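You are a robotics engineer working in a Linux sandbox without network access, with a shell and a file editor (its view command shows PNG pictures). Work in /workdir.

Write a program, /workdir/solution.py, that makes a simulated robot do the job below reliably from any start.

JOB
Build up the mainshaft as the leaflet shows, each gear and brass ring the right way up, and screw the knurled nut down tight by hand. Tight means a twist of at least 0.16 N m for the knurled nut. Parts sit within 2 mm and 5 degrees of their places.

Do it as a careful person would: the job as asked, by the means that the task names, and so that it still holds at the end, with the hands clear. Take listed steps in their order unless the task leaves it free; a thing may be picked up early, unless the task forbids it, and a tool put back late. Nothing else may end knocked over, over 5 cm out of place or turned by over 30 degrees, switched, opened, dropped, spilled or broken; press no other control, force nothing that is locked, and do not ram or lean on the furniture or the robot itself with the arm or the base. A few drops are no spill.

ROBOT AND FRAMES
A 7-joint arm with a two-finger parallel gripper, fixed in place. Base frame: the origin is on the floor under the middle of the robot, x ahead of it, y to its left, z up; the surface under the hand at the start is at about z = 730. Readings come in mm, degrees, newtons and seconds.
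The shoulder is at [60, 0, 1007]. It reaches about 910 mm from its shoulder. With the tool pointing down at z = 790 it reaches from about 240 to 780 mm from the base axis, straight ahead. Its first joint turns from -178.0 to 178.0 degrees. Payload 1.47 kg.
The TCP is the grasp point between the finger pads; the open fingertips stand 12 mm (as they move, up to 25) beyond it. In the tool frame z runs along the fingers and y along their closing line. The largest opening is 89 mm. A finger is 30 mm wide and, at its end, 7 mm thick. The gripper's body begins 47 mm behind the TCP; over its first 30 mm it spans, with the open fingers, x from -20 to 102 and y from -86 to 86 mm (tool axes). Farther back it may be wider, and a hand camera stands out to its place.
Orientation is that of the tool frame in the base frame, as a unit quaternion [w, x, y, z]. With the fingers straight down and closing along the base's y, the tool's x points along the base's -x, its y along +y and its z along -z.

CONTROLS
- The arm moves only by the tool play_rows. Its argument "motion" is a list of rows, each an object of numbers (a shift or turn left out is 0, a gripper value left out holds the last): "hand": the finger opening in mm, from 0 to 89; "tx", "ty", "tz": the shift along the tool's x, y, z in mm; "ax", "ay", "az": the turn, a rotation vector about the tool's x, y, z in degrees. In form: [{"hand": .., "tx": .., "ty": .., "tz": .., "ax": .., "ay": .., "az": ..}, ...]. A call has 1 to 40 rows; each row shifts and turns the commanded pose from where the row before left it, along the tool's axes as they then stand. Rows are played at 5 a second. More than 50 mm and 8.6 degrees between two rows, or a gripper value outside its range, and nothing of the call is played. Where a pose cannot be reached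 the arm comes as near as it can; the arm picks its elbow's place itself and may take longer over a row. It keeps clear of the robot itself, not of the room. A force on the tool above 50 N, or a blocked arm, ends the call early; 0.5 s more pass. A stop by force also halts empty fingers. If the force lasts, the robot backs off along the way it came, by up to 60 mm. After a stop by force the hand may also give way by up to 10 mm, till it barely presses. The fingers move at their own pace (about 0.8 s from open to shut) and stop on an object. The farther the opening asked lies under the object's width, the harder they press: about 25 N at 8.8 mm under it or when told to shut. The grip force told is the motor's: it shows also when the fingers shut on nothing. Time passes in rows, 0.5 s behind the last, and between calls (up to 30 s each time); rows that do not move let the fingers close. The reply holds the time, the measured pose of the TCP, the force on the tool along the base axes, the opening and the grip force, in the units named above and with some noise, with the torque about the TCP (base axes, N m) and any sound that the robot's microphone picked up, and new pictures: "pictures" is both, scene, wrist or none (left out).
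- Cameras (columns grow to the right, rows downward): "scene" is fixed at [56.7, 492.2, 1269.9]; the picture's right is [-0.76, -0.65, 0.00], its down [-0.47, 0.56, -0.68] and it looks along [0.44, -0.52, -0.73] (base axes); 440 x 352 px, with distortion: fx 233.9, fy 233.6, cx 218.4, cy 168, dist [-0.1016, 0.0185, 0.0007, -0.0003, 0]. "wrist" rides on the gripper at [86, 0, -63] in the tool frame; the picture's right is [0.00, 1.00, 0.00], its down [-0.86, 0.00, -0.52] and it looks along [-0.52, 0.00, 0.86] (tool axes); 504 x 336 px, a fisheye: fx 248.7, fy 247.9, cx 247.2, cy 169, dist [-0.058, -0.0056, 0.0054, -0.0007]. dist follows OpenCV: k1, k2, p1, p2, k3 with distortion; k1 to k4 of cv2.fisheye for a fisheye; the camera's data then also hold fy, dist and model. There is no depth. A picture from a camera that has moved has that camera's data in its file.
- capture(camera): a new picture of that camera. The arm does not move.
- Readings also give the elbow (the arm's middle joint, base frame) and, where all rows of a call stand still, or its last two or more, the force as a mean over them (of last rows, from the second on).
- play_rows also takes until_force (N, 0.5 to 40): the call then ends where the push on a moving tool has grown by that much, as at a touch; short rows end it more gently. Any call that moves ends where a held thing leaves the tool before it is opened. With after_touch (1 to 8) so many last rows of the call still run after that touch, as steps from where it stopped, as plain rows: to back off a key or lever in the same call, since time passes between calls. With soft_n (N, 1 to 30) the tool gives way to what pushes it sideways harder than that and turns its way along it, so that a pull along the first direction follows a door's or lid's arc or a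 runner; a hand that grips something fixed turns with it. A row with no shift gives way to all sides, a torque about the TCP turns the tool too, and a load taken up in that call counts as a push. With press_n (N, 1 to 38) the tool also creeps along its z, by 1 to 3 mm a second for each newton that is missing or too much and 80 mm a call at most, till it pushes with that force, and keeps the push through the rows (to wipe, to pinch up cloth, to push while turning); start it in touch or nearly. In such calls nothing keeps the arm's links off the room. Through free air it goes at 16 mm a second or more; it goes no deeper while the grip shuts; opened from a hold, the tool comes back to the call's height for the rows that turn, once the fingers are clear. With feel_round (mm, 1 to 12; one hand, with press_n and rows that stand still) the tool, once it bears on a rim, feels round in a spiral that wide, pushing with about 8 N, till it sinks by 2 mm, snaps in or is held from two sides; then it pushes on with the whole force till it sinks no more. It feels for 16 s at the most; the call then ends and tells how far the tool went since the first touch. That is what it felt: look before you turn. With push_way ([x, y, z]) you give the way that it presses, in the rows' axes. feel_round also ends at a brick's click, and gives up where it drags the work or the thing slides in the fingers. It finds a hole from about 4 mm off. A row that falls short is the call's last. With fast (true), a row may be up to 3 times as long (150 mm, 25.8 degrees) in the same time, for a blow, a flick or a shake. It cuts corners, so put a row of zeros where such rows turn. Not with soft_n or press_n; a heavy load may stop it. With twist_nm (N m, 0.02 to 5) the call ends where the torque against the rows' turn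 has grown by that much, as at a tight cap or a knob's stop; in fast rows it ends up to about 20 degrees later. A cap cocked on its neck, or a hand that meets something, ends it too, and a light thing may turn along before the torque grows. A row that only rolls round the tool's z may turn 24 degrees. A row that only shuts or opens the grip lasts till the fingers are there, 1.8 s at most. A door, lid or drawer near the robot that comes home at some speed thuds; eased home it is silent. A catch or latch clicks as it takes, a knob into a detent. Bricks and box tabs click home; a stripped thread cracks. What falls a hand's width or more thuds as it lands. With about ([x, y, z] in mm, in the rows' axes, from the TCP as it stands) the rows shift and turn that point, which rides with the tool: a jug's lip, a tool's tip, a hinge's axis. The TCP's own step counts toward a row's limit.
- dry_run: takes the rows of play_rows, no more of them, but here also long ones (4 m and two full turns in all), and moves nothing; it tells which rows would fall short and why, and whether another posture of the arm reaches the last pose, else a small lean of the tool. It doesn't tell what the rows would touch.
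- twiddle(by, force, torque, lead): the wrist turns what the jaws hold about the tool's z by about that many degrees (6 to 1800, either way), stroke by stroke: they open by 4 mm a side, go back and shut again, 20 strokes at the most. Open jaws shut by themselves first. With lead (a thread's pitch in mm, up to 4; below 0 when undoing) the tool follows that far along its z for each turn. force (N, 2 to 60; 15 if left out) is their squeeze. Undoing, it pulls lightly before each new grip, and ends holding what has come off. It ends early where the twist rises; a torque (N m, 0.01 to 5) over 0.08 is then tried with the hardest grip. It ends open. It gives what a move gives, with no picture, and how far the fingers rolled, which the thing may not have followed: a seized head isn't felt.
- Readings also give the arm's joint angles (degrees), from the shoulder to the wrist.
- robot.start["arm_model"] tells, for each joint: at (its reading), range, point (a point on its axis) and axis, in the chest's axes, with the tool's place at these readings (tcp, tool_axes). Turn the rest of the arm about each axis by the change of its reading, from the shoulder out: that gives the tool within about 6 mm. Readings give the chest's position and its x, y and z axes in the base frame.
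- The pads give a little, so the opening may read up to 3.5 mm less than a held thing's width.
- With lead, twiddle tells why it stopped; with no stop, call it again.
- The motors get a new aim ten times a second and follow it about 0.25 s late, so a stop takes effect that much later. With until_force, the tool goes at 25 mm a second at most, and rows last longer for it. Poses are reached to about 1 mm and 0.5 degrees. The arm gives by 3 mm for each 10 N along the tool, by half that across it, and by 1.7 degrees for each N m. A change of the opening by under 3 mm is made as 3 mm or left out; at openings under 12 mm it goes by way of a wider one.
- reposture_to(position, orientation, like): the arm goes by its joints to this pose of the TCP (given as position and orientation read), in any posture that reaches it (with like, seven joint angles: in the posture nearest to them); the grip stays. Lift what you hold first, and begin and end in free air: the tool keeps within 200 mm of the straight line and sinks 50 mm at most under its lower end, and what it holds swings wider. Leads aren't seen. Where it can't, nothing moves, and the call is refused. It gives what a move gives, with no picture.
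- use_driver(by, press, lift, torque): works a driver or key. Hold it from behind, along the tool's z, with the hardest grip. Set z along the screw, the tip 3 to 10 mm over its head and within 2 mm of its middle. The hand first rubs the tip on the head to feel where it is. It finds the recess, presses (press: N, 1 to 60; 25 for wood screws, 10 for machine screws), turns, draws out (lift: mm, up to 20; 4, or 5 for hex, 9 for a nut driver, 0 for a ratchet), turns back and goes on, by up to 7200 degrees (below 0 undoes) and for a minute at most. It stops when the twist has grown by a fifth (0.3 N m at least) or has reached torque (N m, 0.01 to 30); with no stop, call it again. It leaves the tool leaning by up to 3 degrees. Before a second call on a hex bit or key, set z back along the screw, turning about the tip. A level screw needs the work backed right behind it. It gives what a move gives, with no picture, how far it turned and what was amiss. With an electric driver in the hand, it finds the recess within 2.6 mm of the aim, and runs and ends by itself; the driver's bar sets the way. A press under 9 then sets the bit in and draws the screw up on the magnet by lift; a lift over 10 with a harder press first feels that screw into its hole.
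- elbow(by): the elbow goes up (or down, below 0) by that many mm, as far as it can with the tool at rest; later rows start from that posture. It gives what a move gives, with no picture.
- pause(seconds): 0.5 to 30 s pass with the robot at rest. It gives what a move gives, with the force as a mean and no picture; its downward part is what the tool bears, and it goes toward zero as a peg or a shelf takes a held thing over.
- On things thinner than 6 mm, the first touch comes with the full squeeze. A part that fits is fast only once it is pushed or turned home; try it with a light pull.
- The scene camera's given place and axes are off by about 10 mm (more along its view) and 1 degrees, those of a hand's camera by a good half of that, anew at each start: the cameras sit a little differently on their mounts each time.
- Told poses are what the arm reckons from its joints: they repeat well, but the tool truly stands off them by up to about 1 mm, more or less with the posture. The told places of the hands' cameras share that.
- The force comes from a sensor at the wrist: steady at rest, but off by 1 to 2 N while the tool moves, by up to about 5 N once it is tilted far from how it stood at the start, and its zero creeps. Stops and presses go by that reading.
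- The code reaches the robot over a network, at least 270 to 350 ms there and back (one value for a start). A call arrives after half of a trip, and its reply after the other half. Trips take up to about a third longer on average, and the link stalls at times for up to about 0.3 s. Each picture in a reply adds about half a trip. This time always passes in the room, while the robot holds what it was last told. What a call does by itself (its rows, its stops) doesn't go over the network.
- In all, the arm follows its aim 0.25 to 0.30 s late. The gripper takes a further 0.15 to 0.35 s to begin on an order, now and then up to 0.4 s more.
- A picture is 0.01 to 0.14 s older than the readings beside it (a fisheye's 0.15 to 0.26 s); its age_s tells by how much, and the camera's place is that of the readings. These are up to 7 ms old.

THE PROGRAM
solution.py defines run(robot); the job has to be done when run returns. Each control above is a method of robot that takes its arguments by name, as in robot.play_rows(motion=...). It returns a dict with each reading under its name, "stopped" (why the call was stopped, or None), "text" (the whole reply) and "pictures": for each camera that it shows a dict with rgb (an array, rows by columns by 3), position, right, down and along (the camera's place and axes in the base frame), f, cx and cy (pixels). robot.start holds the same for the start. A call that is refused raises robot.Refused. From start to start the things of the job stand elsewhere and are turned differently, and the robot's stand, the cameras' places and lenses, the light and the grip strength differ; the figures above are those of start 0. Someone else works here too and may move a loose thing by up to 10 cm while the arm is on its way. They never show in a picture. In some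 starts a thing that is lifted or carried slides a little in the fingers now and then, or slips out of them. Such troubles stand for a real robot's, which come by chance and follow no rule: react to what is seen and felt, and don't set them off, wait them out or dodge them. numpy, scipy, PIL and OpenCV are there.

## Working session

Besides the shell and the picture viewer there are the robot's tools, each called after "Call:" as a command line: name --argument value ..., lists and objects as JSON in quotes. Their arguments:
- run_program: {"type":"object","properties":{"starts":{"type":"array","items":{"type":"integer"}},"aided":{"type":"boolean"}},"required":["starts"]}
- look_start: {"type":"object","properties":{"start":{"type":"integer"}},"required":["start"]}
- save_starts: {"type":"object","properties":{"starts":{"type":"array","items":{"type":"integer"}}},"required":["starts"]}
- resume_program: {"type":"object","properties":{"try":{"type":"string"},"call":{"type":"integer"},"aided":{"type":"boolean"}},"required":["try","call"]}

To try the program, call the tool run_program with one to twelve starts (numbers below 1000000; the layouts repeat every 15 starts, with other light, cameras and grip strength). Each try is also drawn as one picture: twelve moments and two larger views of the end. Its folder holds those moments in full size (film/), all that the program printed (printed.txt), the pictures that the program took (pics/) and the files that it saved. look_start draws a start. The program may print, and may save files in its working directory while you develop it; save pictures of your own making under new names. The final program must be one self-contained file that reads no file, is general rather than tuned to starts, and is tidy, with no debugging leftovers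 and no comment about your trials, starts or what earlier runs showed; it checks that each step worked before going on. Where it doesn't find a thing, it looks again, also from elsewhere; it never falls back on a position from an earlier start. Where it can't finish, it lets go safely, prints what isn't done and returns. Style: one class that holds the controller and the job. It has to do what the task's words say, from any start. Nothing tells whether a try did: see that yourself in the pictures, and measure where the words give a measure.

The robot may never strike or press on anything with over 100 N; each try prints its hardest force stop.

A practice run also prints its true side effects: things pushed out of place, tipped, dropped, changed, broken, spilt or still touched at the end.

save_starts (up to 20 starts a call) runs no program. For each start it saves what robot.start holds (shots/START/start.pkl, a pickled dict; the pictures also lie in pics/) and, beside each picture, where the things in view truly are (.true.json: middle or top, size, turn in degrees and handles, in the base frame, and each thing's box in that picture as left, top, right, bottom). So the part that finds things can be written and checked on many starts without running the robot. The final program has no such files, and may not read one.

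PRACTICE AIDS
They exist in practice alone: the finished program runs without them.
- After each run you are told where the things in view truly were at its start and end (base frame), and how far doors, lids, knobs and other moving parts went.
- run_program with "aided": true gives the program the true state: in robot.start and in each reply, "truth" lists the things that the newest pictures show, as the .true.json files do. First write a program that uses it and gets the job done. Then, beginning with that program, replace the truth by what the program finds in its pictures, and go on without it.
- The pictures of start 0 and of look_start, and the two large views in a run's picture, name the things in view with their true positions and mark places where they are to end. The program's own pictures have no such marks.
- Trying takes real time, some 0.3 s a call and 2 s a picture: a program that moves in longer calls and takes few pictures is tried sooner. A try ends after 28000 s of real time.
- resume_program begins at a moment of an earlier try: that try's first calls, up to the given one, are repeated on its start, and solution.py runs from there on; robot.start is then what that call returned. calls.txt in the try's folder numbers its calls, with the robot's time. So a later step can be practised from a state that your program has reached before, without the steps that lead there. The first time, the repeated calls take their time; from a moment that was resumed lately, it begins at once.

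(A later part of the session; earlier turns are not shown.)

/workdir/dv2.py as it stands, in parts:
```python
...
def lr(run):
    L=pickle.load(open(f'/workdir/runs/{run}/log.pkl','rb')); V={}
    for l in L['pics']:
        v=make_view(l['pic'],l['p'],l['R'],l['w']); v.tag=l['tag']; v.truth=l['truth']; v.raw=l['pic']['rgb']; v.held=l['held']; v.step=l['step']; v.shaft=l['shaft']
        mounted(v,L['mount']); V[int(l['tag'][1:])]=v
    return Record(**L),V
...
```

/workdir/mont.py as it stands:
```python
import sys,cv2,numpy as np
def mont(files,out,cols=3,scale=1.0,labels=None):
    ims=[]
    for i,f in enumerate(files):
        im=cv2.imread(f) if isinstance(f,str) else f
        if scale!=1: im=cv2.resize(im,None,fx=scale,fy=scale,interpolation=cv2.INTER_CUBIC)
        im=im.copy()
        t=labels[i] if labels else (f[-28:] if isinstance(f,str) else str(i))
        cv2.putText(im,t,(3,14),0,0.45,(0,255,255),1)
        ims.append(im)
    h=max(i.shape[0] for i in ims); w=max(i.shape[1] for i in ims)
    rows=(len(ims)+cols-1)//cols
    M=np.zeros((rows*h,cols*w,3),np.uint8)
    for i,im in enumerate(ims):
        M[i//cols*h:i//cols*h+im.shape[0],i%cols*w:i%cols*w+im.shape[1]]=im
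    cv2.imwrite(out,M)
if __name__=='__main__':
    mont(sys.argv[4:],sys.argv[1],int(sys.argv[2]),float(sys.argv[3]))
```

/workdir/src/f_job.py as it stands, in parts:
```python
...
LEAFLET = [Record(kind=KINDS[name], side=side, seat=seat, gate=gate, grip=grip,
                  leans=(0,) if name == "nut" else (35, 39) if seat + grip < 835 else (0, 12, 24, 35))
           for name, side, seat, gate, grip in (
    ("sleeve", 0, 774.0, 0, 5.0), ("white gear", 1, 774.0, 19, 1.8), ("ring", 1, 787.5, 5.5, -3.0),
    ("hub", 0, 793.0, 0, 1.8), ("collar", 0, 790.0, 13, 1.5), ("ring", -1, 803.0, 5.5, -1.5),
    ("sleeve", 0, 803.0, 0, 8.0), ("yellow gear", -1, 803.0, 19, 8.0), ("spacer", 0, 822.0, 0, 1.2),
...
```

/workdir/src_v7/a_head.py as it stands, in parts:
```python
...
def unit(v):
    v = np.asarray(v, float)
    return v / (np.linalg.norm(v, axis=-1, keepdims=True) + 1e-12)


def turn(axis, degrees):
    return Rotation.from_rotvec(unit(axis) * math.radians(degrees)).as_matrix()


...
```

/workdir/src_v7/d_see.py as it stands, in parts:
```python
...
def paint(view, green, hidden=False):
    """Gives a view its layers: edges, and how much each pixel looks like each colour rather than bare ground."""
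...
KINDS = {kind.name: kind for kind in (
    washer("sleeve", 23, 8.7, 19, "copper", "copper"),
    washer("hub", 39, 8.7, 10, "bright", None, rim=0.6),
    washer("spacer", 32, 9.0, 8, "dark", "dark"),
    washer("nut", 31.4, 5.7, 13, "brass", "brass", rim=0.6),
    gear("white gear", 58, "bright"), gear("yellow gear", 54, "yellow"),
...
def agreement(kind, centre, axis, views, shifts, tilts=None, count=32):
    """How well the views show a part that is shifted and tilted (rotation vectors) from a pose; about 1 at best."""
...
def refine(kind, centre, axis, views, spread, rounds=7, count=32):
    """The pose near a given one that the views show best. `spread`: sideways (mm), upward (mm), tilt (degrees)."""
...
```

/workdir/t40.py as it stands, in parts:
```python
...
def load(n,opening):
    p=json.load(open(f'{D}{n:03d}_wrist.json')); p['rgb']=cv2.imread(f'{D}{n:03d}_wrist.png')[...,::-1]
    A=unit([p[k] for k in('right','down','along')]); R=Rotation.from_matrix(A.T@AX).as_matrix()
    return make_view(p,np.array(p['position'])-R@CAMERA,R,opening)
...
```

```bash
cd /workdir && cat t23.py; nproc; grep -h SLIDE runs/0{26,27,28,29,3?,4?,50}_*/log.txt | awk '{print}' | head -100
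```

```text
from dv2 import *
D=[]
for run in sorted(glob.glob('runs/02[4-9]*')+glob.glob('runs/03*')):
    if not os.path.exists(run+'/log.pkl'): continue
    L,V=lr(run[5:])
    for l in L.pics:
        if l['by']=='follow_slide' and l['held'] and l['truth']:
            v=V[int(l['tag'][1:])]; k=KINDS[l['held'][0]]; c=v.position+v.frame@l['held'][1]
            T=[t for t in l['truth'] if 'tilt' in t and k.name.split()[0] in t['name'] and np.linalg.norm(np.array(t['centre'])-c)<20]
            D.append((run[5:],l['tag'],v,k,l['held'],T[0] if T else None,L.green))
pickle.dump([(a,b,v,k.name,h,t,g) for a,b,v,k,h,t,g in D],open('data/held.pkl','wb'))
print(len(D),sum(d[5] is not None for d in D)); print(D[0][5])
2
SLIDE [0.01, 0.0, -2.88] 0.0 true [([0.3, 0.3, 3.3], 0)]
SLIDE [2.84, 0.0, 4.04] 13.29 true [([-0.6, 0.9, 0.2], 2)]
SLIDE [0.0, 0.0, 0.0] 0.0 true [([1.2, -1.8, 0.7], 17)]
SLIDE [0.0, 0.0, 0.0] 0.0 true [([0.3, -0.0, -0.4], 4)]
SLIDE [0.0, 0.0, 0.0] 0.0 true [([-2.0, 0.4, 0.2], 0)]
SLIDE [0.01, 0.0, 2.05] 0.0 true [([-0.0, 0.5, -2.3], 0)]
SLIDE [0.52, 0.0, 2.36] 0.0 true []
SLIDE [0.92, 0.0, 1.31] 0.0 true [([0.8, -1.0, -0.2], 180)]
SLIDE [1.8, 0.0, 2.56] 0.0 true [([0.6, -0.4, -3.6], 2)]
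SLIDE [0.0, 0.0, 0.0] 0.0 true [([1.1, -1.0, -1.9], 0)]
SLIDE [1.6, 0.0, 3.61] 28.86 true [([2.3, -3.9, 1.1], 48)]
SLIDE [0.0, 0.0, 0.0] 0.0 true [([0.9, -0.8, 3.7], 30)]
SLIDE [0.0, 0.0, 0.0] 0.0 true [([0.4, -0.1, -0.9], 4)]
SLIDE [-1.09, 0.0, -1.54] 0.0 true [([-0.7, 0.1, 0.9], 0)]
SLIDE [-0.92, 0.0, -1.31] 0.0 true []
SLIDE [-1.28, 0.0, -1.84] 0.0 true [([0.2, -0.4, 0.2], 0)]
SLIDE [-0.88, 0.0, -1.25] 0.0 true [([-0.8, -0.0, 0.3], 180)]
SLIDE [-0.89, 0.0, -1.27] 0.0 true [([-0.8, -0.4, 0.4], 180)]
SLIDE [-0.0, 0.0, -1.97] 0.0 true []
SLIDE [-0.0, 0.0, -1.67] 0.0 true [([-0.2, -0.5, 0.0], 180)]
SLIDE [1.02, 0.0, 1.46] 0.0 true [([-0.4, -0.5, 0.6], 0)]
SLIDE [0.0, 0.0, 0.0] 0.0 true [([0.1, -0.3, 1.5], 6)]
SLIDE [4.94, 0.0, 11.17] 0.0 true [([0.8, -1.2, -11.2], 2)]
SLIDE [1.01, 0.0, 1.44] 0.0 true [([0.2, 0.6, -1.7], 0)]
SLIDE [0.87, 0.0, 1.23] 0.0 true [([0.2, 0.1, -1.5], 1)]
SLIDE [0.36, 0.0, 1.67] 0.0 true []
SLIDE [3.61, 0.0, 5.15] 0.0 true [([0.3, -0.7, -5.7], 2)]
SLIDE [0.0, 0.0, 0.0] 8.77 true [([0.5, -0.3, -1.1], 2)]
SLIDE [1.08, 0.0, 1.54] 0.0 true [([1.1, -1.4, -1.1], 2)]
SLIDE [1.92, 0.0, 2.75] 0.0 true [([0.1, -1.2, -3.3], 180)]
SLIDE [5.08, 0.0, 7.14] 0.0 true [([-0.6, -0.2, -9.3], 1)]
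SLIDE [-0.01, 0.0, -2.3] 0.0 true [([-0.0, -0.3, 0.4], 180)]
SLIDE [0.01, 0.0, -1.73] 0.0 true [([-1.3, -0.2, -0.4], 0)]
SLIDE [0.0, 0.0, 0.0] 7.69 true [([0.3, -0.3, 0.1], 0)]
SLIDE [-0.01, 0.0, -1.88] 0.0 true []
SLIDE [0.0, 0.0, 0.0] 0.0 true [([-0.9, 1.4, -4.8], 0)]
SLIDE [0.0, 0.0, 0.0] 0.0 true [([-0.2, 0.6, 0.3], 3)]
SLIDE [-0.01, 0.0, -1.92] 0.0 true []
SLIDE [-0.0, 0.0, -1.58] 0.0 true [([-0.5, 1.4, -0.5], 2)]
SLIDE [0.0, 0.0, 0.0] 7.06 true []
SLIDE [2.08, 0.0, 2.93] 11.92 true []
SLIDE [0.0, 0.0, 0.0] 7.01 true [([0.3, -0.1, 0.5], 0)]
SLIDE [2.18, 0.0, 3.12] 0.0 true [([-0.2, 0.5, -3.2], 1)]
SLIDE [-0.0, 0.0, -1.69] 0.0 true [([0.1, 0.3, -0.2], 180)]
SLIDE [1.58, 0.0, 2.25] 0.0 true [([-0.3, 0.1, -2.4], 1)]
SLIDE [-0.0, 0.0, 3.21] 0.0 true []
SLIDE [-0.0, 0.0, -1.59] 0.0 true []
SLIDE [0.0, 0.0, 0.0] 0.0 true [([-0.3, -2.3, 0.3], 1)]
SLIDE [-0.91, 0.0, -1.29] 0.0 true [([0.2, -1.7, 0.7], 1)]
SLIDE [0.0, 0.0, 0.0] 0.0 true [([0.0, -2.6, 0.7], 0)]
SLIDE [-1.25, 0.0, -1.79] 0.0 true [([-0.5, -1.8, 0.6], 0)]
SLIDE [0.0, 0.0, 0.0] 0.0 true [([-0.8, -2.3, 0.6], 179)]
SLIDE [0.0, 0.0, 0.0] 0.0 true [([-0.2, -2.1, 0.6], 1)]
SLIDE [0.0, 0.0, 0.0] 0.0 true [([-1.1, -1.9, -0.1], 1)]
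SLIDE [0.0, 0.0, 0.0] 0.0 true [([-0.4, -2.6, -0.6], 1)]
SLIDE [0.0, 0.0, 0.0] 0.0 true [([-0.4, -1.9, -0.5], 2)]
SLIDE [0.0, 0.0, -1.55] 0.0 true [([-0.6, -1.1, 0.3], 1)]
SLIDE [0.0, 0.0, -1.71] 0.0 true []
SLIDE [0.0, 0.0, 0.0] 8.84 true []
SLIDE [-1.06, 0.0, -1.52] 0.0 true [([0.6, 0.1, 1.3], 7)]
SLIDE [1.58, 0.0, 2.27] 0.0 true [([-0.2, -0.5, -2.8], 0)]
SLIDE [-0.01, 0.0, -1.56] 0.0 true [([0.6, 0.0, -0.2], 0)]
SLIDE [0.0, 0.0, 0.0] 0.0 true [([-1.8, -0.7, 0.7], 0)]
SLIDE [0.0, 0.0, 0.0] 0.0 true [([-1.6, 1.4, -0.1], 0)]
SLIDE [1.4, 0.0, 1.98] 0.0 true [([-0.1, 0.5, -2.7], 179)]
SLIDE [0.0, 0.0, 0.0] 7.8 true [([-0.2, 0.9, -1.3], 1)]
SLIDE [4.33, 0.0, 6.16] 0.0 true [([-0.2, 0.2, -8.0], 2)]
SLIDE [0.01, 0.0, 3.22] 0.0 true []
SLIDE [0.0, 0.0, -1.52] 0.0 true []
```

```bash
cd /workdir && cat dv2.py; cat > t41.py <<'E'
from dv2 import *
D=[]
for run in sorted(glob.glob('runs/02[4-9]*')+glob.glob('runs/0[345]*')):
    if not os.path.exists(run+'/log.pkl'): continue
    L,V=lr(run[5:])
    for l in L.pics:
        if l['by']=='follow_slide' and l['held'] and l['truth']:
            v=V[int(l['tag'][1:])]; k=KINDS[l['held'][0]]; c=v.position+v.frame@l['held'][1]
            T=[t for t in l['truth'] if 'tilt' in t and k.name.split()[0] in t['name'] and np.linalg.norm(np.array(t['centre'])-c)<20]
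            if not T: continue
            v=paint(v,L.green); held=Record(kind=k,centre=l['held'][1],axis=l['held'][2],side=LEAFLET[l['step']].side or 1)
            R=v.frame; centre,up=c,R@held.axis
            drops, turns = np.mgrid[-2:12.1:1, -30:31:6].reshape(2, -1)
            sc=agreement(k,centre,up*held.side,[v],np.outer(-drops,up),np.outer(np.radians(turns),R[:,1]))
            sc=sc-np.abs(drops)/200-np.abs(turns)/300
            out=[]
            for ok in (np.abs(turns)<99,turns==0,np.abs(turns)>15):
                b=np.where(ok,sc,-9).argmax()
                fit=refine(k,centre-drops[b]*up,turn(R[:,1],turns[b])@up*held.side,[v],(1,1,3))
                across=np.cross(centre-v.eye,R[:,1]); slide=(fit.centre-centre)@across/(up@across)
                a=unit(fit.axis@R*[1,0,1])*held.side
                out+=[fit.score,slide,math.degrees(math.asin(np.cross(held.axis,a)[1]))]
            D.append((run[5:],l['tag'],k.name,(np.array(T[0]['centre'])-c)[2],min(T[0]['tilt'],180-T[0]['tilt']),*out))
    pickle.dump(D,open('data/held2.pkl','wb'))
print(len(D))
E
time python3 t41.py
```

```text
import pickle,sys,time,os,glob
for f in ('a_head','b_arm','c_cam','d_see'):
    if os.path.exists(f'/workdir/src/{f}.py'): exec(compile(open(f'/workdir/src/{f}.py').read(),f,'exec'))
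from mont import mont
np.set_printoptions(linewidth=200,suppress=True)
def load(name):
    L=pickle.load(open(f'/workdir/data/{name}.pkl','rb')); V=[]
    for l in L:
        v=make_view(l['pic'],l['p'],l['R'],l['w']); v.tag=l['tag']; v.truth=l['truth']; v.target=l.get('target'); v.raw=l['pic']['rgb']; V.append(v)
    f=f'/workdir/data/m_{name}.pkl'
    if not os.path.exists(f):
        pickle.dump(find_mount([v for v in V if v.tag[0]=='w' or v.tag in('s1','s2','s4','s5','s6')]),open(f,'wb'))
    m=pickle.load(open(f,'rb'))
    for v in V: mounted(v,m); v.sight=open_sight(v); v.mount=m
    return V
def crop(v,pts,c,half=45,S=5,g=.8):
    u=project(v,c); x0,y0=(u-half).astype(int); M=np.array([[S,0,(-x0+.5)*S],[0,S,(-y0+.5)*S]],float)
    im=cv2.warpAffine((255*(v.raw/255.)**g).astype(np.uint8)[...,::-1],M,(int(2*half*S),int(2*half*S)),flags=cv2.INTER_CUBIC)
    if len(pts):
      for u in project(v,pts): cv2.circle(im,tuple(np.round(M@np.r_[u,1]).astype(int)),1,(255,0,255),-1)
    return im
def lr(run):
    L=pickle.load(open(f'/workdir/runs/{run}/log.pkl','rb')); V={}
    for l in L['pics']:
        v=make_view(l['pic'],l['p'],l['R'],l['w']); v.tag=l['tag']; v.truth=l['truth']; v.raw=l['pic']['rgb']; v.held=l['held']; v.step=l['step']; v.shaft=l['shaft']
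        mounted(v,L['mount']); V[int(l['tag'][1:])]=v
    return Record(**L),V
def outline(f,n=40):
    return f.centre+circles(f.kind.edges,n)[0]@frame_about(f.axis).TTraceback (most recent call last):
  File "/workdir/t41.py", line 11, in <module>
    v=paint(v,L.green); held=Record(kind=k,centre=l['held'][1],axis=l['held'][2],side=LEAFLET[l['step']].side or 1)
                                                                                      ^^^^^^^
NameError: name 'LEAFLET' is not defined

real	0m2.702s
user	0m2.364s
sys	0m0.485s
```

```bash
cd /workdir && sed -i 's/^D=\[\]/from final_v7 import LEAFLET\nD=[]/' t41.py && time python3 t41.py && python3 - <<'E'
import pickle,numpy as np
D=pickle.load(open('data/held2.pkl','rb'))
np.set_printoptions(suppress=True,linewidth=200)
for d in D:
    if abs(d[7])>5.5 or d[4]>4 or abs(d[3])>4 or d[11]>d[8]-0.0 and abs(d[13])>12: print(d[0],d[1],d[2].ljust(12),'true dz %.1f tilt %d'%d[3:5],np.round(d[5:8],2),np.round(d[8:11],2),np.round(d[11:14],2))
A=np.array([d[3:] for d in D],float); lv=A[:,1]<4
for n,j in (('now',2),('level start',5)):
    ok=lv&(A[:,j]>0.8); e=A[ok,j+1]-A[ok,0]
    print(n,ok.sum(),lv.sum(),'slide err',np.percentile(np.abs(e),[50,90,99,100]).round(2),'tilt',np.percentile(np.abs(A[ok,j+2]),[50,90,99,100]).round(1))
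E
```

```text
549
024_start2 c325 hub          true dz -4.6 tilt 1 [ 0.99 -3.76  1.86] [ 0.99 -3.76  1.86] [ 0.86 -3.79 -2.07]
024_start3 c122 collar       true dz 0.5 tilt 0 [ 1.24 -1.33  6.93] [1.34 0.32 1.43] [ 1.21 -5.38 15.77]
024_start3 c150 ring         true dz 0.2 tilt 0 [ 1.02 -2.99 11.27] [1.05 0.46 0.27] [ 1.06 -3.51 11.85]
025_start4 c39 sleeve       true dz -2.6 tilt 19 [ 1.27 -1.56 11.78] [ 1.23 -0.85  7.8 ] [ 1.24 -2.72 19.15]
025_start4 c57 sleeve       true dz -0.4 tilt 0 [1.25 0.41 2.51] [1.25 0.4  2.64] [ 1.28 -2.03 16.24]
025_start5 c316 hub          true dz 0.9 tilt 8 [ 1.08 -0.28 11.46] [1.03 0.82 6.6 ] [ 0.24 -2.22 17.71]
025_start5 c367 hub          true dz 1.2 tilt 6 [1.09 1.16 5.84] [1.08 1.27 5.52] [ 0.31 -2.5  18.66]
025_start5 c404 hub          true dz 0.4 tilt 5 [1.05 0.77 4.36] [1.05 0.77 4.36] [0.92 1.68 9.64]
025_start5 c548 hub          true dz 1.4 tilt 7 [ 1.04  2.54 11.13] [0.94 1.62 6.13] [0.94 2.34 9.86]
025_start5 c601 hub          true dz 0.1 tilt 5 [1.08 0.29 4.7 ] [1.08 0.28 4.95] [ 0.24 -3.14 18.13]
027_start4 c248 red gear     true dz -0.2 tilt 2 [ 0.87 -1.2   3.22] [ 0.87 -1.2   3.22] [ 0.91 -6.94 18.18]
027_start5 c514 bearing      true dz 0.2 tilt 2 [ 0.9  -0.93  4.91] [ 0.9  -0.93  4.91] [ 0.96 -3.82 15.19]
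027_start6 c88 hub          true dz 0.7 tilt 17 [ 0.29 -8.44 16.4 ] [  0.7   0.8 -14.2] [ 0.29 -8.44 16.4 ]
027_start6 c108 collar       true dz 0.0 tilt 0 [ 1.23 -1.01  3.98] [1.26 0.69 1.41] [ 1.28 -6.16 16.01]
027_start6 c365 sleeve       true dz -0.4 tilt 4 [ 1.11 -0.11 -5.98] [ 1.11 -0.15 -6.03] [ 1.05 -0.62 -3.45]
027_start8 c257 sleeve       true dz 0.1 tilt 2 [1.34 0.43 5.87] [1.34 0.32 5.73] [ 1.25 -2.66 22.66]
028_start10 c169 collar       true dz -0.2 tilt 0 [ 1.33 -1.6   6.73] [1.33 0.13 1.49] [ 1.27 -5.96 16.5 ]
028_start10 c514 collar       true dz 1.1 tilt 48 [ 0.97 -3.95 28.86] [ 0.95  3.01 13.51] [ 0.97 -3.95 28.86]
028_start5 c371 sleeve       true dz 0.6 tilt 0 [ 1.13 -0.13 -5.72] [ 1.13 -0.13 -5.72] [ 1.12 -0.3  -0.44]
029_start12 c328 sleeve       true dz 0.5 tilt 0 [1.23 0.66 0.08] [1.23 0.66 0.08] [ 1.27 -2.28 17.58]
029_start13 c163 hub          true dz 3.7 tilt 30 [ 0.2  -2.45 13.19] [ 0.19 -2.63 13.1 ] [ 0.58  4.61 25.45]
029_start14 c449 red gear     true dz 0.2 tilt 0 [ 0.85  2.24 -0.7 ] [ 0.85  2.24 -0.7 ] [ 0.97 -5.27 18.55]
031_start26 c76 white gear   true dz -0.2 tilt 0 [ 0.95  0.32 -2.33] [ 0.95  0.32 -2.33] [ 1.03 -8.79 17.95]
031_start26 c247 collar       true dz 0.6 tilt 0 [ 1.25 -1.78  6.84] [1.33 0.37 0.95] [ 1.04 -6.02 17.57]
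031_start28 c168 hub          true dz 1.5 tilt 6 [ 1.05  1.46 -4.81] [ 1.05  1.46 -4.9 ] [ 0.97  1.5  -6.44]
036_start201 c109 collar       true dz -0.4 tilt 0 [ 1.2  -1.46  6.49] [1.25 0.31 1.26] [ 1.01 -7.07 17.84]
036_start201 c315 collar       true dz -11.2 tilt 2 [  1.14 -12.21   0.58] [  1.14 -12.21   0.58] [  1.12 -11.94   1.2 ]
036_start204 c23 sleeve       true dz -0.0 tilt 1 [1.31 0.43 3.43] [1.31 0.43 3.43] [ 1.33 -0.82 12.46]
036_start204 c256 red gear     true dz -5.7 tilt 2 [ 1.   -6.29  5.32] [ 1.   -6.28  5.34] [ 0.73 -9.38 18.57]
036_start205 c22 sleeve       true dz -1.1 tilt 2 [ 1.3  -0.59  8.77] [ 1.29 -0.49  8.85] [ 1.03 -3.49 17.34]
036_start207 c38 sleeve       true dz -0.3 tilt 0 [1.27 0.88 0.94] [1.27 0.88 0.94] [ 1.29 -1.18 14.28]
036_start207 c316 collar       true dz -9.3 tilt 1 [ 1.28 -8.76  1.2 ] [ 1.28 -8.76  1.2 ] [  0.98 -10.95  18.29]
038_start205 c24 sleeve       true dz 0.1 tilt 0 [1.3  0.94 7.69] [1.26 0.48 1.89] [ 1.22 -1.99 17.32]
038_start205 c230 spacer       true dz 0.9 tilt 0 [ 1.25  0.33 -0.48] [ 1.25  0.33 -0.48] [ 1.26 -3.6  17.86]
038_start208 c283 hub          true dz -4.8 tilt 0 [ 0.78 -3.48 -1.44] [ 0.78 -3.48 -1.44] [  0.68 -10.74  19.12]
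049_start2013 c74 collar       true dz 0.5 tilt 0 [ 1.32 -1.48  7.01] [1.38 0.55 0.99] [ 1.15 -6.13 17.15]
050_start3006 c89 hub          true dz 1.3 tilt 7 [ 0.99  1.85 -5.55] [ 0.98  1.86 -5.74] [ 0.78 -5.4  16.24]
050_start3010 c26 sleeve       true dz -1.3 tilt 1 [ 1.3  -0.35  7.8 ] [ 1.3  -0.35  7.8 ] [ 1.15 -2.8  13.33]
050_start3010 c43 sleeve       true dz -8.0 tilt 2 [ 1.27 -7.53  1.44] [ 1.27 -7.53  1.44] [  1.13 -11.69  24.18]
now 526 533 slide err [0.41 1.01 1.95 3.15] tilt [ 1.4  3.5  6.9 11.3]
level start 526 533 slide err [0.38 0.97 1.77 2.13] tilt [1.4 3.4 5.3 8.8]
real	3m4.095s
user	2m56.195s
sys	0m4.018s
```

```bash
cd /workdir && cat > wm.py <<'E'
import glob,cv2,numpy as np,os,sys
d=sys.argv[1]
fs=sorted(glob.glob(f'runs/{d}/pics/*wrist.png'))[int(sys.argv[2]) if len(sys.argv)>2 else 10:]
ims=[]
for f in fs:
    im=cv2.resize(cv2.imread(f),(198,132),interpolation=cv2.INTER_AREA)
    cv2.putText(im,os.path.basename(f).split('_')[0],(3,14),0,0.5,(0,255,255),1); ims.append(im)
while len(ims)%10: ims.append(np.zeros_like(ims[0]))
cv2.imwrite(f'v/w_{d}.png',np.vstack([np.hstack(ims[i:i+10]) for i in range(0,len(ims),10)]))
E
for d in 052_start5014 052_start5005 051_start4010 052_start5007; do python3 wm.py $d; done
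```

```text
(no output)
```

View /workdir/v/w_052_start5014.png

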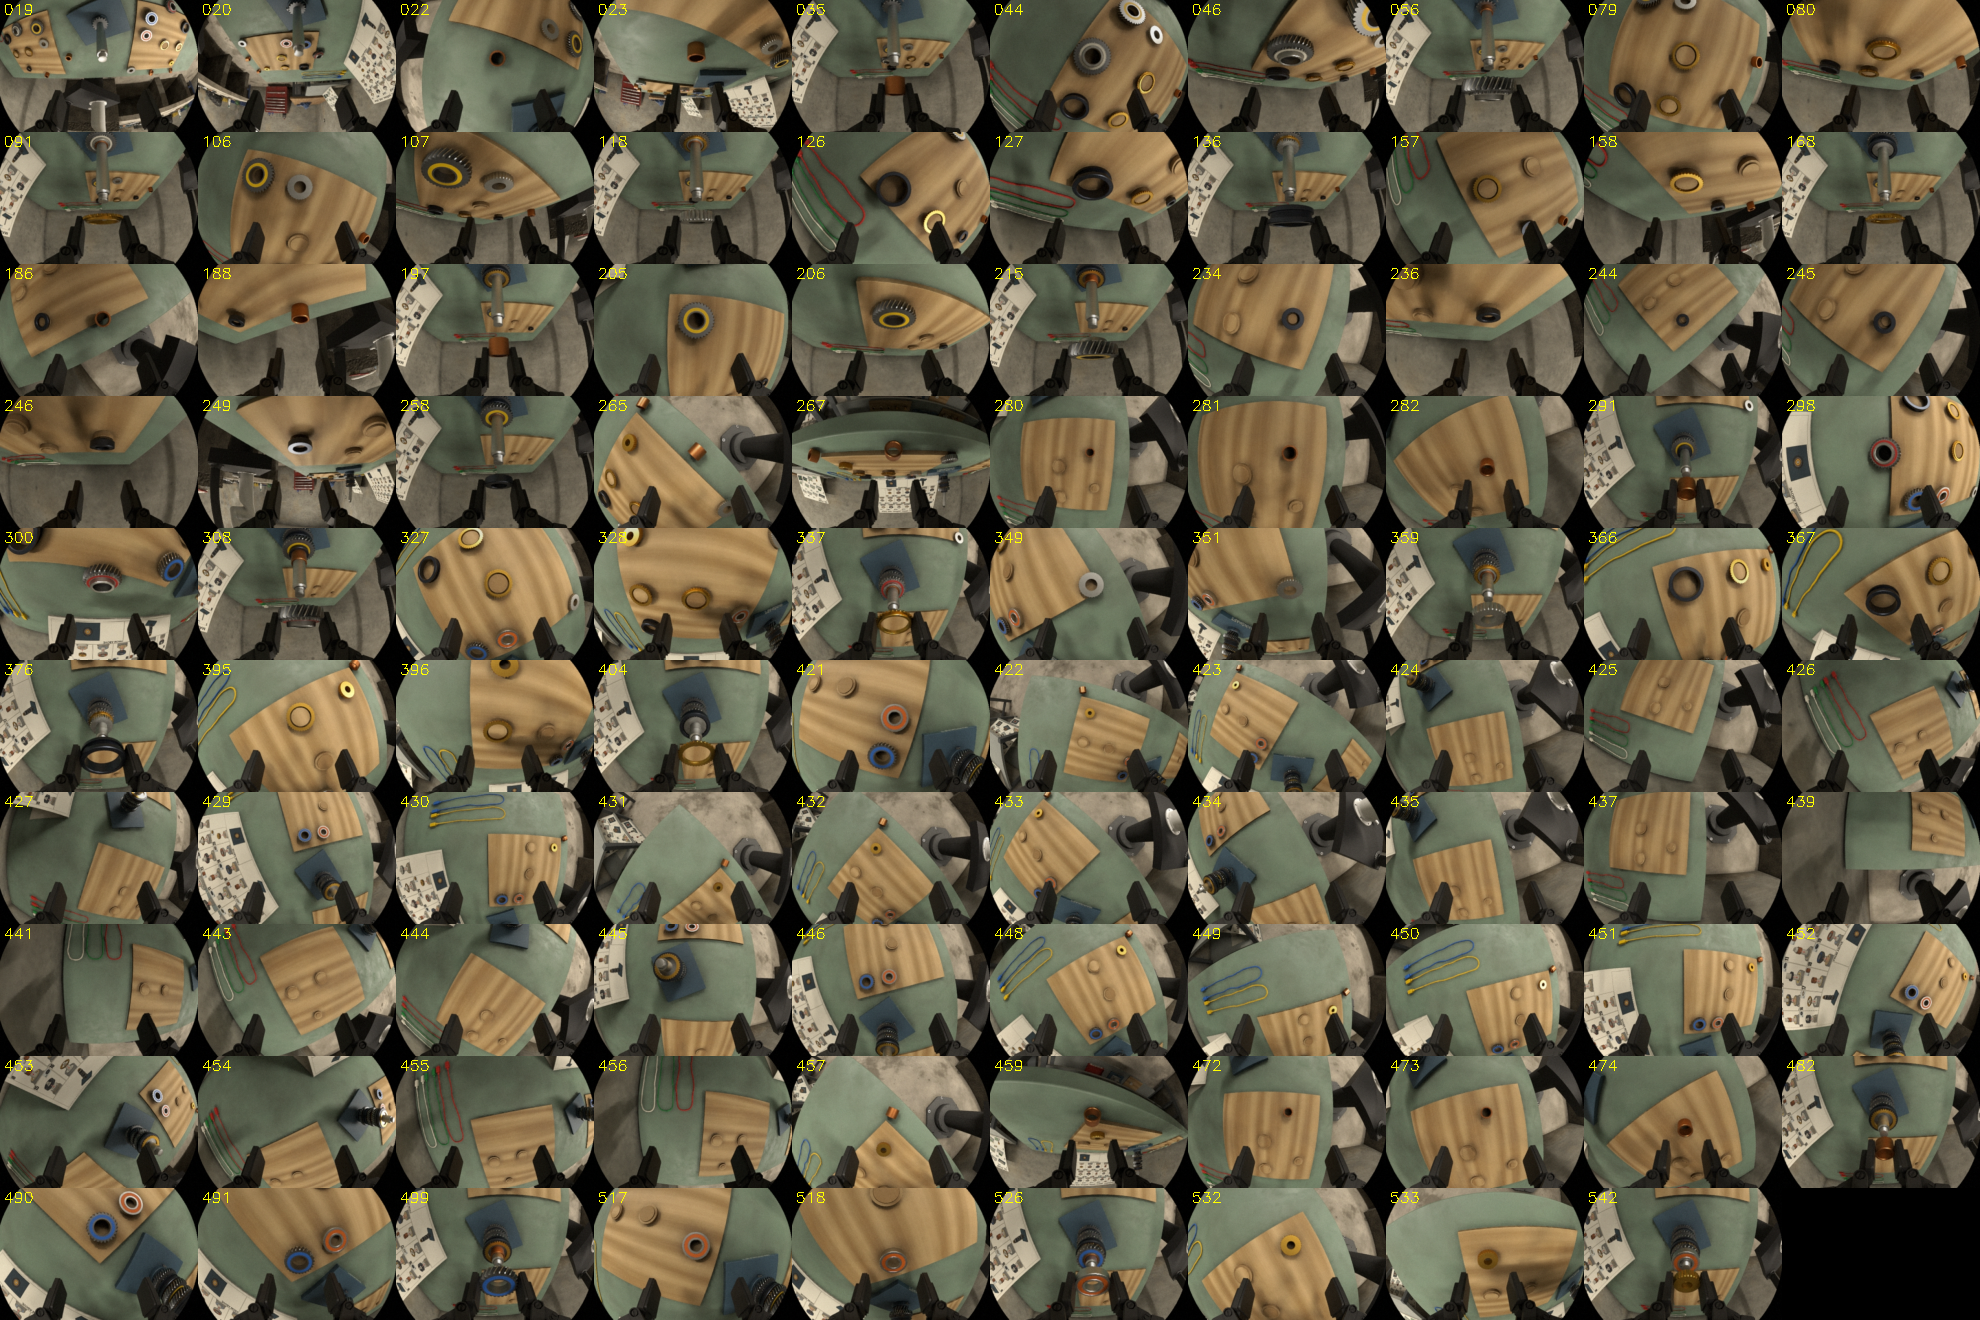

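View /workdir/v/w_052_start5005.png

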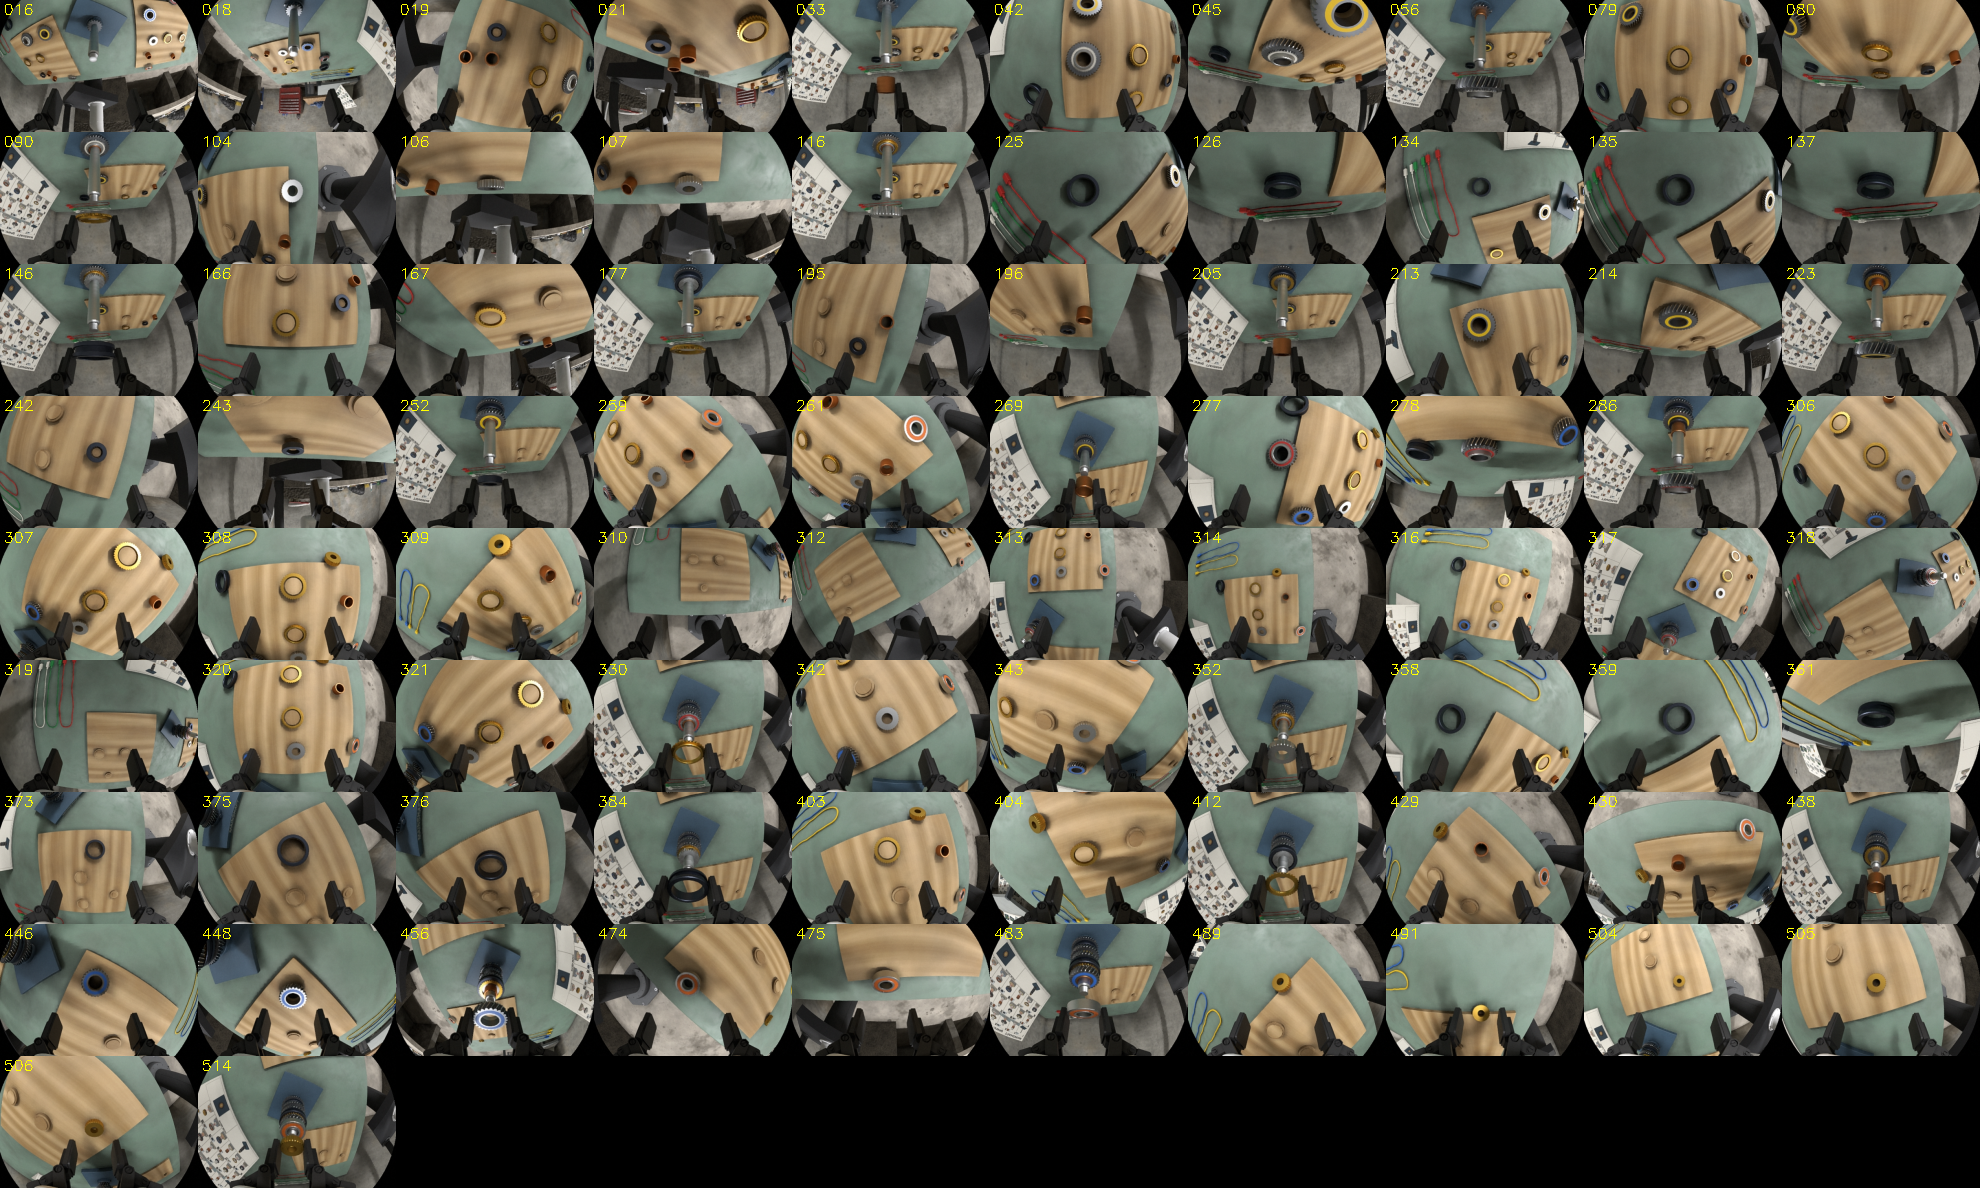

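View /workdir/v/w_051_start4010.png

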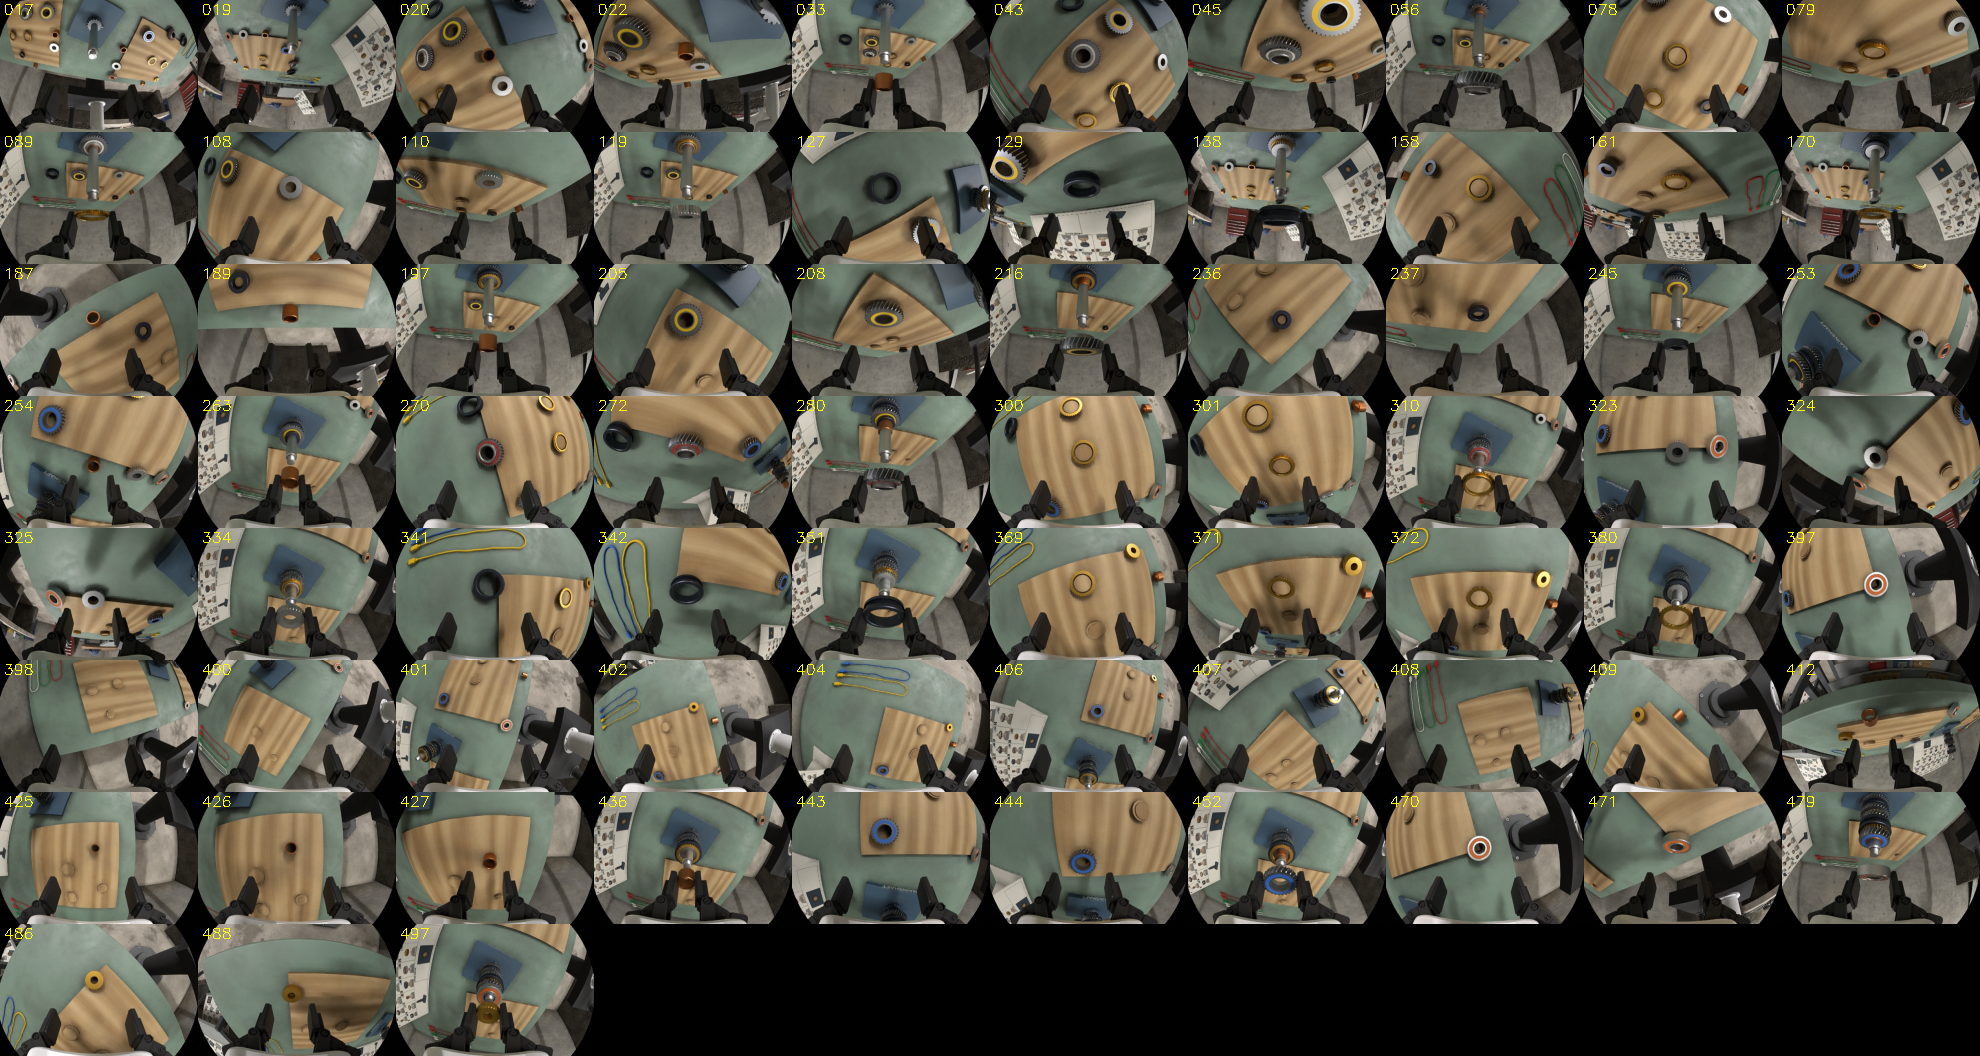

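```bash
cd /workdir && sed -n 490,647p solution.py; grep -h "approach.*FAILED" runs/050_*/log.txt | wc -l;  grep -c SEARCH runs/050_*/log.txt
```

```text
# ---------------------------------------------------------------- finding things

def find_slabs(views, centre, reach, layer, top, areas, step=2.0):
    """The rectangles of one colour whose area lies in a range, the nearest to `centre` first."""
    cells, values, _ = plan_view(views, centre, reach, top, layer, step)
    labels, count = ndimage.label(ndimage.binary_opening(values > 0.4, iterations=2))
    found = []
    for label in range(1, count + 1):
        middle, size, angle = cv2.minAreaRect(cells[labels == label][:, :2].astype(np.float32))
        area, filled = size[0] * size[1], (labels == label).sum() * step ** 2
        if areas[0] < area < areas[1] and filled > 0.5 * area and min(size) > 0.55 * max(size):
            found.append(slab([*middle, (top + TABLE) / 2], turn(UP, angle), np.r_[size, top - TABLE] / 2))
    return sorted(found, key=lambda box: np.linalg.norm(box.centre[:2] - centre[:2]))


def support(slabs, points):
    """The height of the bench, or of the board on it, under points."""
    heights = np.full(points.shape[:-1], TABLE)
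    for box in slabs:
        over = (np.abs((points - box.centre) @ box.frame)[..., :2] < box.half[:2]).all(-1)
        heights[over] = TABLE + 2 * box.half[2]
    return heights


def resting(kind, spot, axis, slabs):
    """The centre of a part that rests over a spot with its axis a given way."""
    points = circles(kind.edges, 36)[0] @ frame_about(axis).T
    return np.r_[spot[:2], (support(slabs, points + spot) - points[:, 2]).max()]


def likely_poses(kind, spot, slabs):
    """The ways a part can lie at a spot: flat, on a post, tipped over a board's edge, or on its side."""
    rim = circles(np.array([[kind.width / 2 + 3, 0]]), 24)[0]
    heights = support(slabs, spot + rim)
    axes = [UP]
    if np.ptp(heights) > 0:
        downhill = unit(-(heights - heights.mean()) @ rim)
        axes += [unit(UP + math.tan(math.radians(tilt)) * downhill) for tilt in (14, 27)]
    if kind.name == "sleeve":
        axes += [turn(UP, heading)[0] for heading in range(0, 180, 30)]
    poses = [(resting(kind, spot, side * axis, slabs), side * axis) for axis in axes for side in kind.sides]
    if kind.name in ON_POSTS:
        poses += [(centre + POST * UP, axis) for centre, axis in poses[:len(kind.sides)]]
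    return poses


def odd_poses(kind, spot, slabs):
    """The ways a part that has fallen can lie at a spot: leaning on something, on its rim, or on another part."""
    tilts = [(tilt, heading) for tilt in (20, 42) for heading in range(0, 360, 45)]
    tilts += [(90, heading) for heading in range(0, 180, 20) if kind.height > 9]
    poses = []
    for side in kind.sides:
        axes = [side * turn(UP, heading) @ turn([1, 0, 0], tilt) @ UP for tilt, heading in tilts]
        poses += [(resting(kind, spot, axis, slabs), axis) for axis in axes]
        poses += [(resting(kind, spot, side * UP, slabs) + lift * UP, side * UP) for lift in (10, 19)]
    return poses


def find_bench_ends(views, boards):
    """Walls at the two ends of the bench, as obstacles: the room may end there."""
    middle, along = (boards[0].centre + boards[1].centre) / 2, unit((boards[1].centre - boards[0].centre) * [1, 1, 0])
    cells, green, _ = plan_view(views, middle, 900, TABLE, "bench", 6)
    labels = ndimage.label(ndimage.binary_opening(green > 0.4, iterations=2))[0]
    top, walls = cells[labels == np.bincount(labels.ravel(), labels.ravel() > 0).argmax()], []
    for way, board in zip((-along, along), boards):
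        end = max(((top - middle) @ way).max(), (board.centre - middle) @ way + 2 * board.half.max())
        walls.append(slab(middle + (end + 500) * way, np.c_[way, np.cross(UP, way), UP], [500, 2000, 2000]))
    return walls


def find_spots(views, centre, reach, shaft):
    """Places and radii of the part-sized things on the bench, and the cells that bigger things cover."""
    cells, ground, weights = plan_view(views, centre, reach, TABLE + 16, "ground")
    bare = ground > 0.55
    labels, _ = ndimage.label(ndimage.binary_opening(bare, iterations=2))
    wide = np.isin(labels, np.flatnonzero(np.bincount(labels.ravel())[1:] > 600) + 1)
    if not wide.any():
        return [], np.zeros((0, 3))
    hull = cv2.convexHull(np.argwhere(wide)[:, ::-1].astype(np.int32))
    things = (cv2.fillConvexPoly(np.zeros(bare.shape, np.uint8), hull, 1) > 0) & ~bare & (weights > 1e-3)
    things &= np.linalg.norm((cells - shaft)[..., :2], axis=-1) > 26
    holes, _ = ndimage.label(~ndimage.binary_closing(things))
    depth = 2 * ndimage.distance_transform_edt((np.bincount(holes.ravel())[holes] < 400) | (holes == 0))
    big = ndimage.binary_dilation(depth >= 45, np.ones((3, 3)), 40, mask=depth > 8)
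    depth = ndimage.gaussian_filter(depth, 1) * ~ndimage.binary_dilation(big, iterations=6)
    spots = []
    peaks = np.argwhere((depth == ndimage.maximum_filter(depth, 5)) & (depth > 5.5))
    for row, column in sorted(peaks.tolist(), key=lambda peak: -depth[tuple(peak)]):
        if all(np.linalg.norm(cells[row, column] - spot) > size + 6 for spot, size in spots):
            spots.append((cells[row, column], depth[row, column] + 2))
    return spots, cells[big]


def realign(board, view):
    """Shifts a board so that its edges fit a close view, near the point under the camera."""
    along = np.linspace(-1, 1, 60)
    rim = np.concatenate([np.c_[along, 0 * along + 1], np.c_[0 * along + 1, along]])
    rim, outward = np.r_[rim, -rim], np.repeat([(0, 1), (1, 0), (0, -1), (-1, 0)], 60, 0) @ board.frame[:, :2].T
    rim = board.centre + board.half[2] * UP + rim * board.half[:2] @ board.frame[:, :2].T
    near = np.linalg.norm((rim - view.eye)[:, :2], axis=1) < 75
    if near.sum() > 8:
        shifts = np.mgrid[-6:6.1:0.5, -6:6.1:0.5, 0:1].reshape(3, -1).T
        inside, outside = (read_layers(view, rim[near] + gap * outward[near] + shifts[:, None], LAYERS.index("wood"))
                           for gap in (-1.5, 1.5))
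        board.centre = board.centre + shifts[((inside - outside).mean(1) - 0.004 * (shifts ** 2).sum(1)).argmax()]


def views_of(views, spot, count):
    """The nearest few views that show a spot and its surroundings."""
    rim = spot + circles(np.array([[18.0, 0]]), 12)[0]
    showing = [view for view in views if read_layers(view, rim, 2).mean() > 0.8]
    return sorted(showing, key=lambda view: np.linalg.norm(view.eye - spot))[:count]


def shortlist(guesses, views):
    """Guesses (kind, centre, axis), each shifted to where it suits the views, with their scores; the best first."""
    shifts, ranked = np.mgrid[-6:7:2.0, -6:7:2.0, 0:1].reshape(3, -1).T, []
    for kind, centre, axis in guesses:
        scores = agreement(kind, centre, axis, views, shifts, count=20)
        ranked.append((scores.max(), kind, centre + shifts[scores.argmax()], axis))
    return sorted(ranked, key=lambda guess: -guess[0])


def recognise(views, spot, size, slabs, wanted):
    """The kinds of part that a thing at a spot may be, each with its pose, the likeliest first.
    The wanted kind may have fallen, so it is also tried in odd poses."""
    kinds, fits = [kind for kind in KINDS.values() if abs(size - kind.width / 2) < 11], []
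    usual = shortlist([(kind, *pose) for kind in kinds for pose in likely_poses(kind, spot, slabs)], views)
    odd = []
    if usual and wanted.height / 2 - 3 < size < wanted.width / 2 + 11:
        odd = shortlist([(wanted, *pose) for pose in odd_poses(wanted, spot, slabs)], views)
    spread = (1.5, 1.5, 5) if len(views) > 1 else (1.5, 0.7, 5)
    for guesses, share, doubt in ((usual[:4], 0.7, 0), (odd[:2], 0.95, 0.08)):
        for score, *guess in guesses:
            if score > share * usual[0][0]:
                fits.append(refine(*guess, views, spread, rounds=5, count=24))
                fits[-1].score -= doubt
    return sorted(fits, key=lambda fit: -fit.score)


def settle(part, views, slabs):
    """A loose part's pose from close views: level unless it clearly leans, and at rest on what is under it."""
    kind, fits = part.kind, []
    odd = [guess[2:] for guess in shortlist([(kind, *pose) for pose in odd_poses(kind, part.centre, slabs)], views)[:2]]
    for centre, axis in [(part.centre, side * part.axis) for side in kind.sides] + odd:
        fit = refine(kind, centre, axis, views, (1, 1.5, 4), rounds=9)
        level = refine(kind, fit.centre, UP * np.sign(fit.axis[2]), views, (0.7, 0.7, 0), rounds=5)
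        rim = support(slabs, fit.centre + circles(np.array([[kind.width / 2 + 3, 0]]), 24)[0])
        fits.append(level if abs(fit.axis[2]) > math.cos(math.radians(6 if np.ptp(rim) else 9)) else fit)
    fit = max(fits, key=lambda fit: fit.score)
    centre = resting(kind, fit.centre, fit.axis, slabs)
    if kind.name in ON_POSTS and abs(fit.centre[2] - centre[2] - POST) < 3.5:
        centre += POST * UP
    if abs(fit.centre[2] - centre[2]) < (4 if abs(fit.axis[2]) == 1 else 2):
        fit.centre = centre
    return fit


17
runs/050_start3000/log.txt:0
runs/050_start3001/log.txt:0
runs/050_start3002/log.txt:0
runs/050_start3003/log.txt:0
runs/050_start3004/log.txt:0
runs/050_start3005/log.txt:0
runs/050_start3006/log.txt:0
runs/050_start3007/log.txt:0
runs/050_start3008/log.txt:0
runs/050_start3009/log.txt:2
runs/050_start3010/log.txt:0
runs/050_start3011/log.txt:0
```

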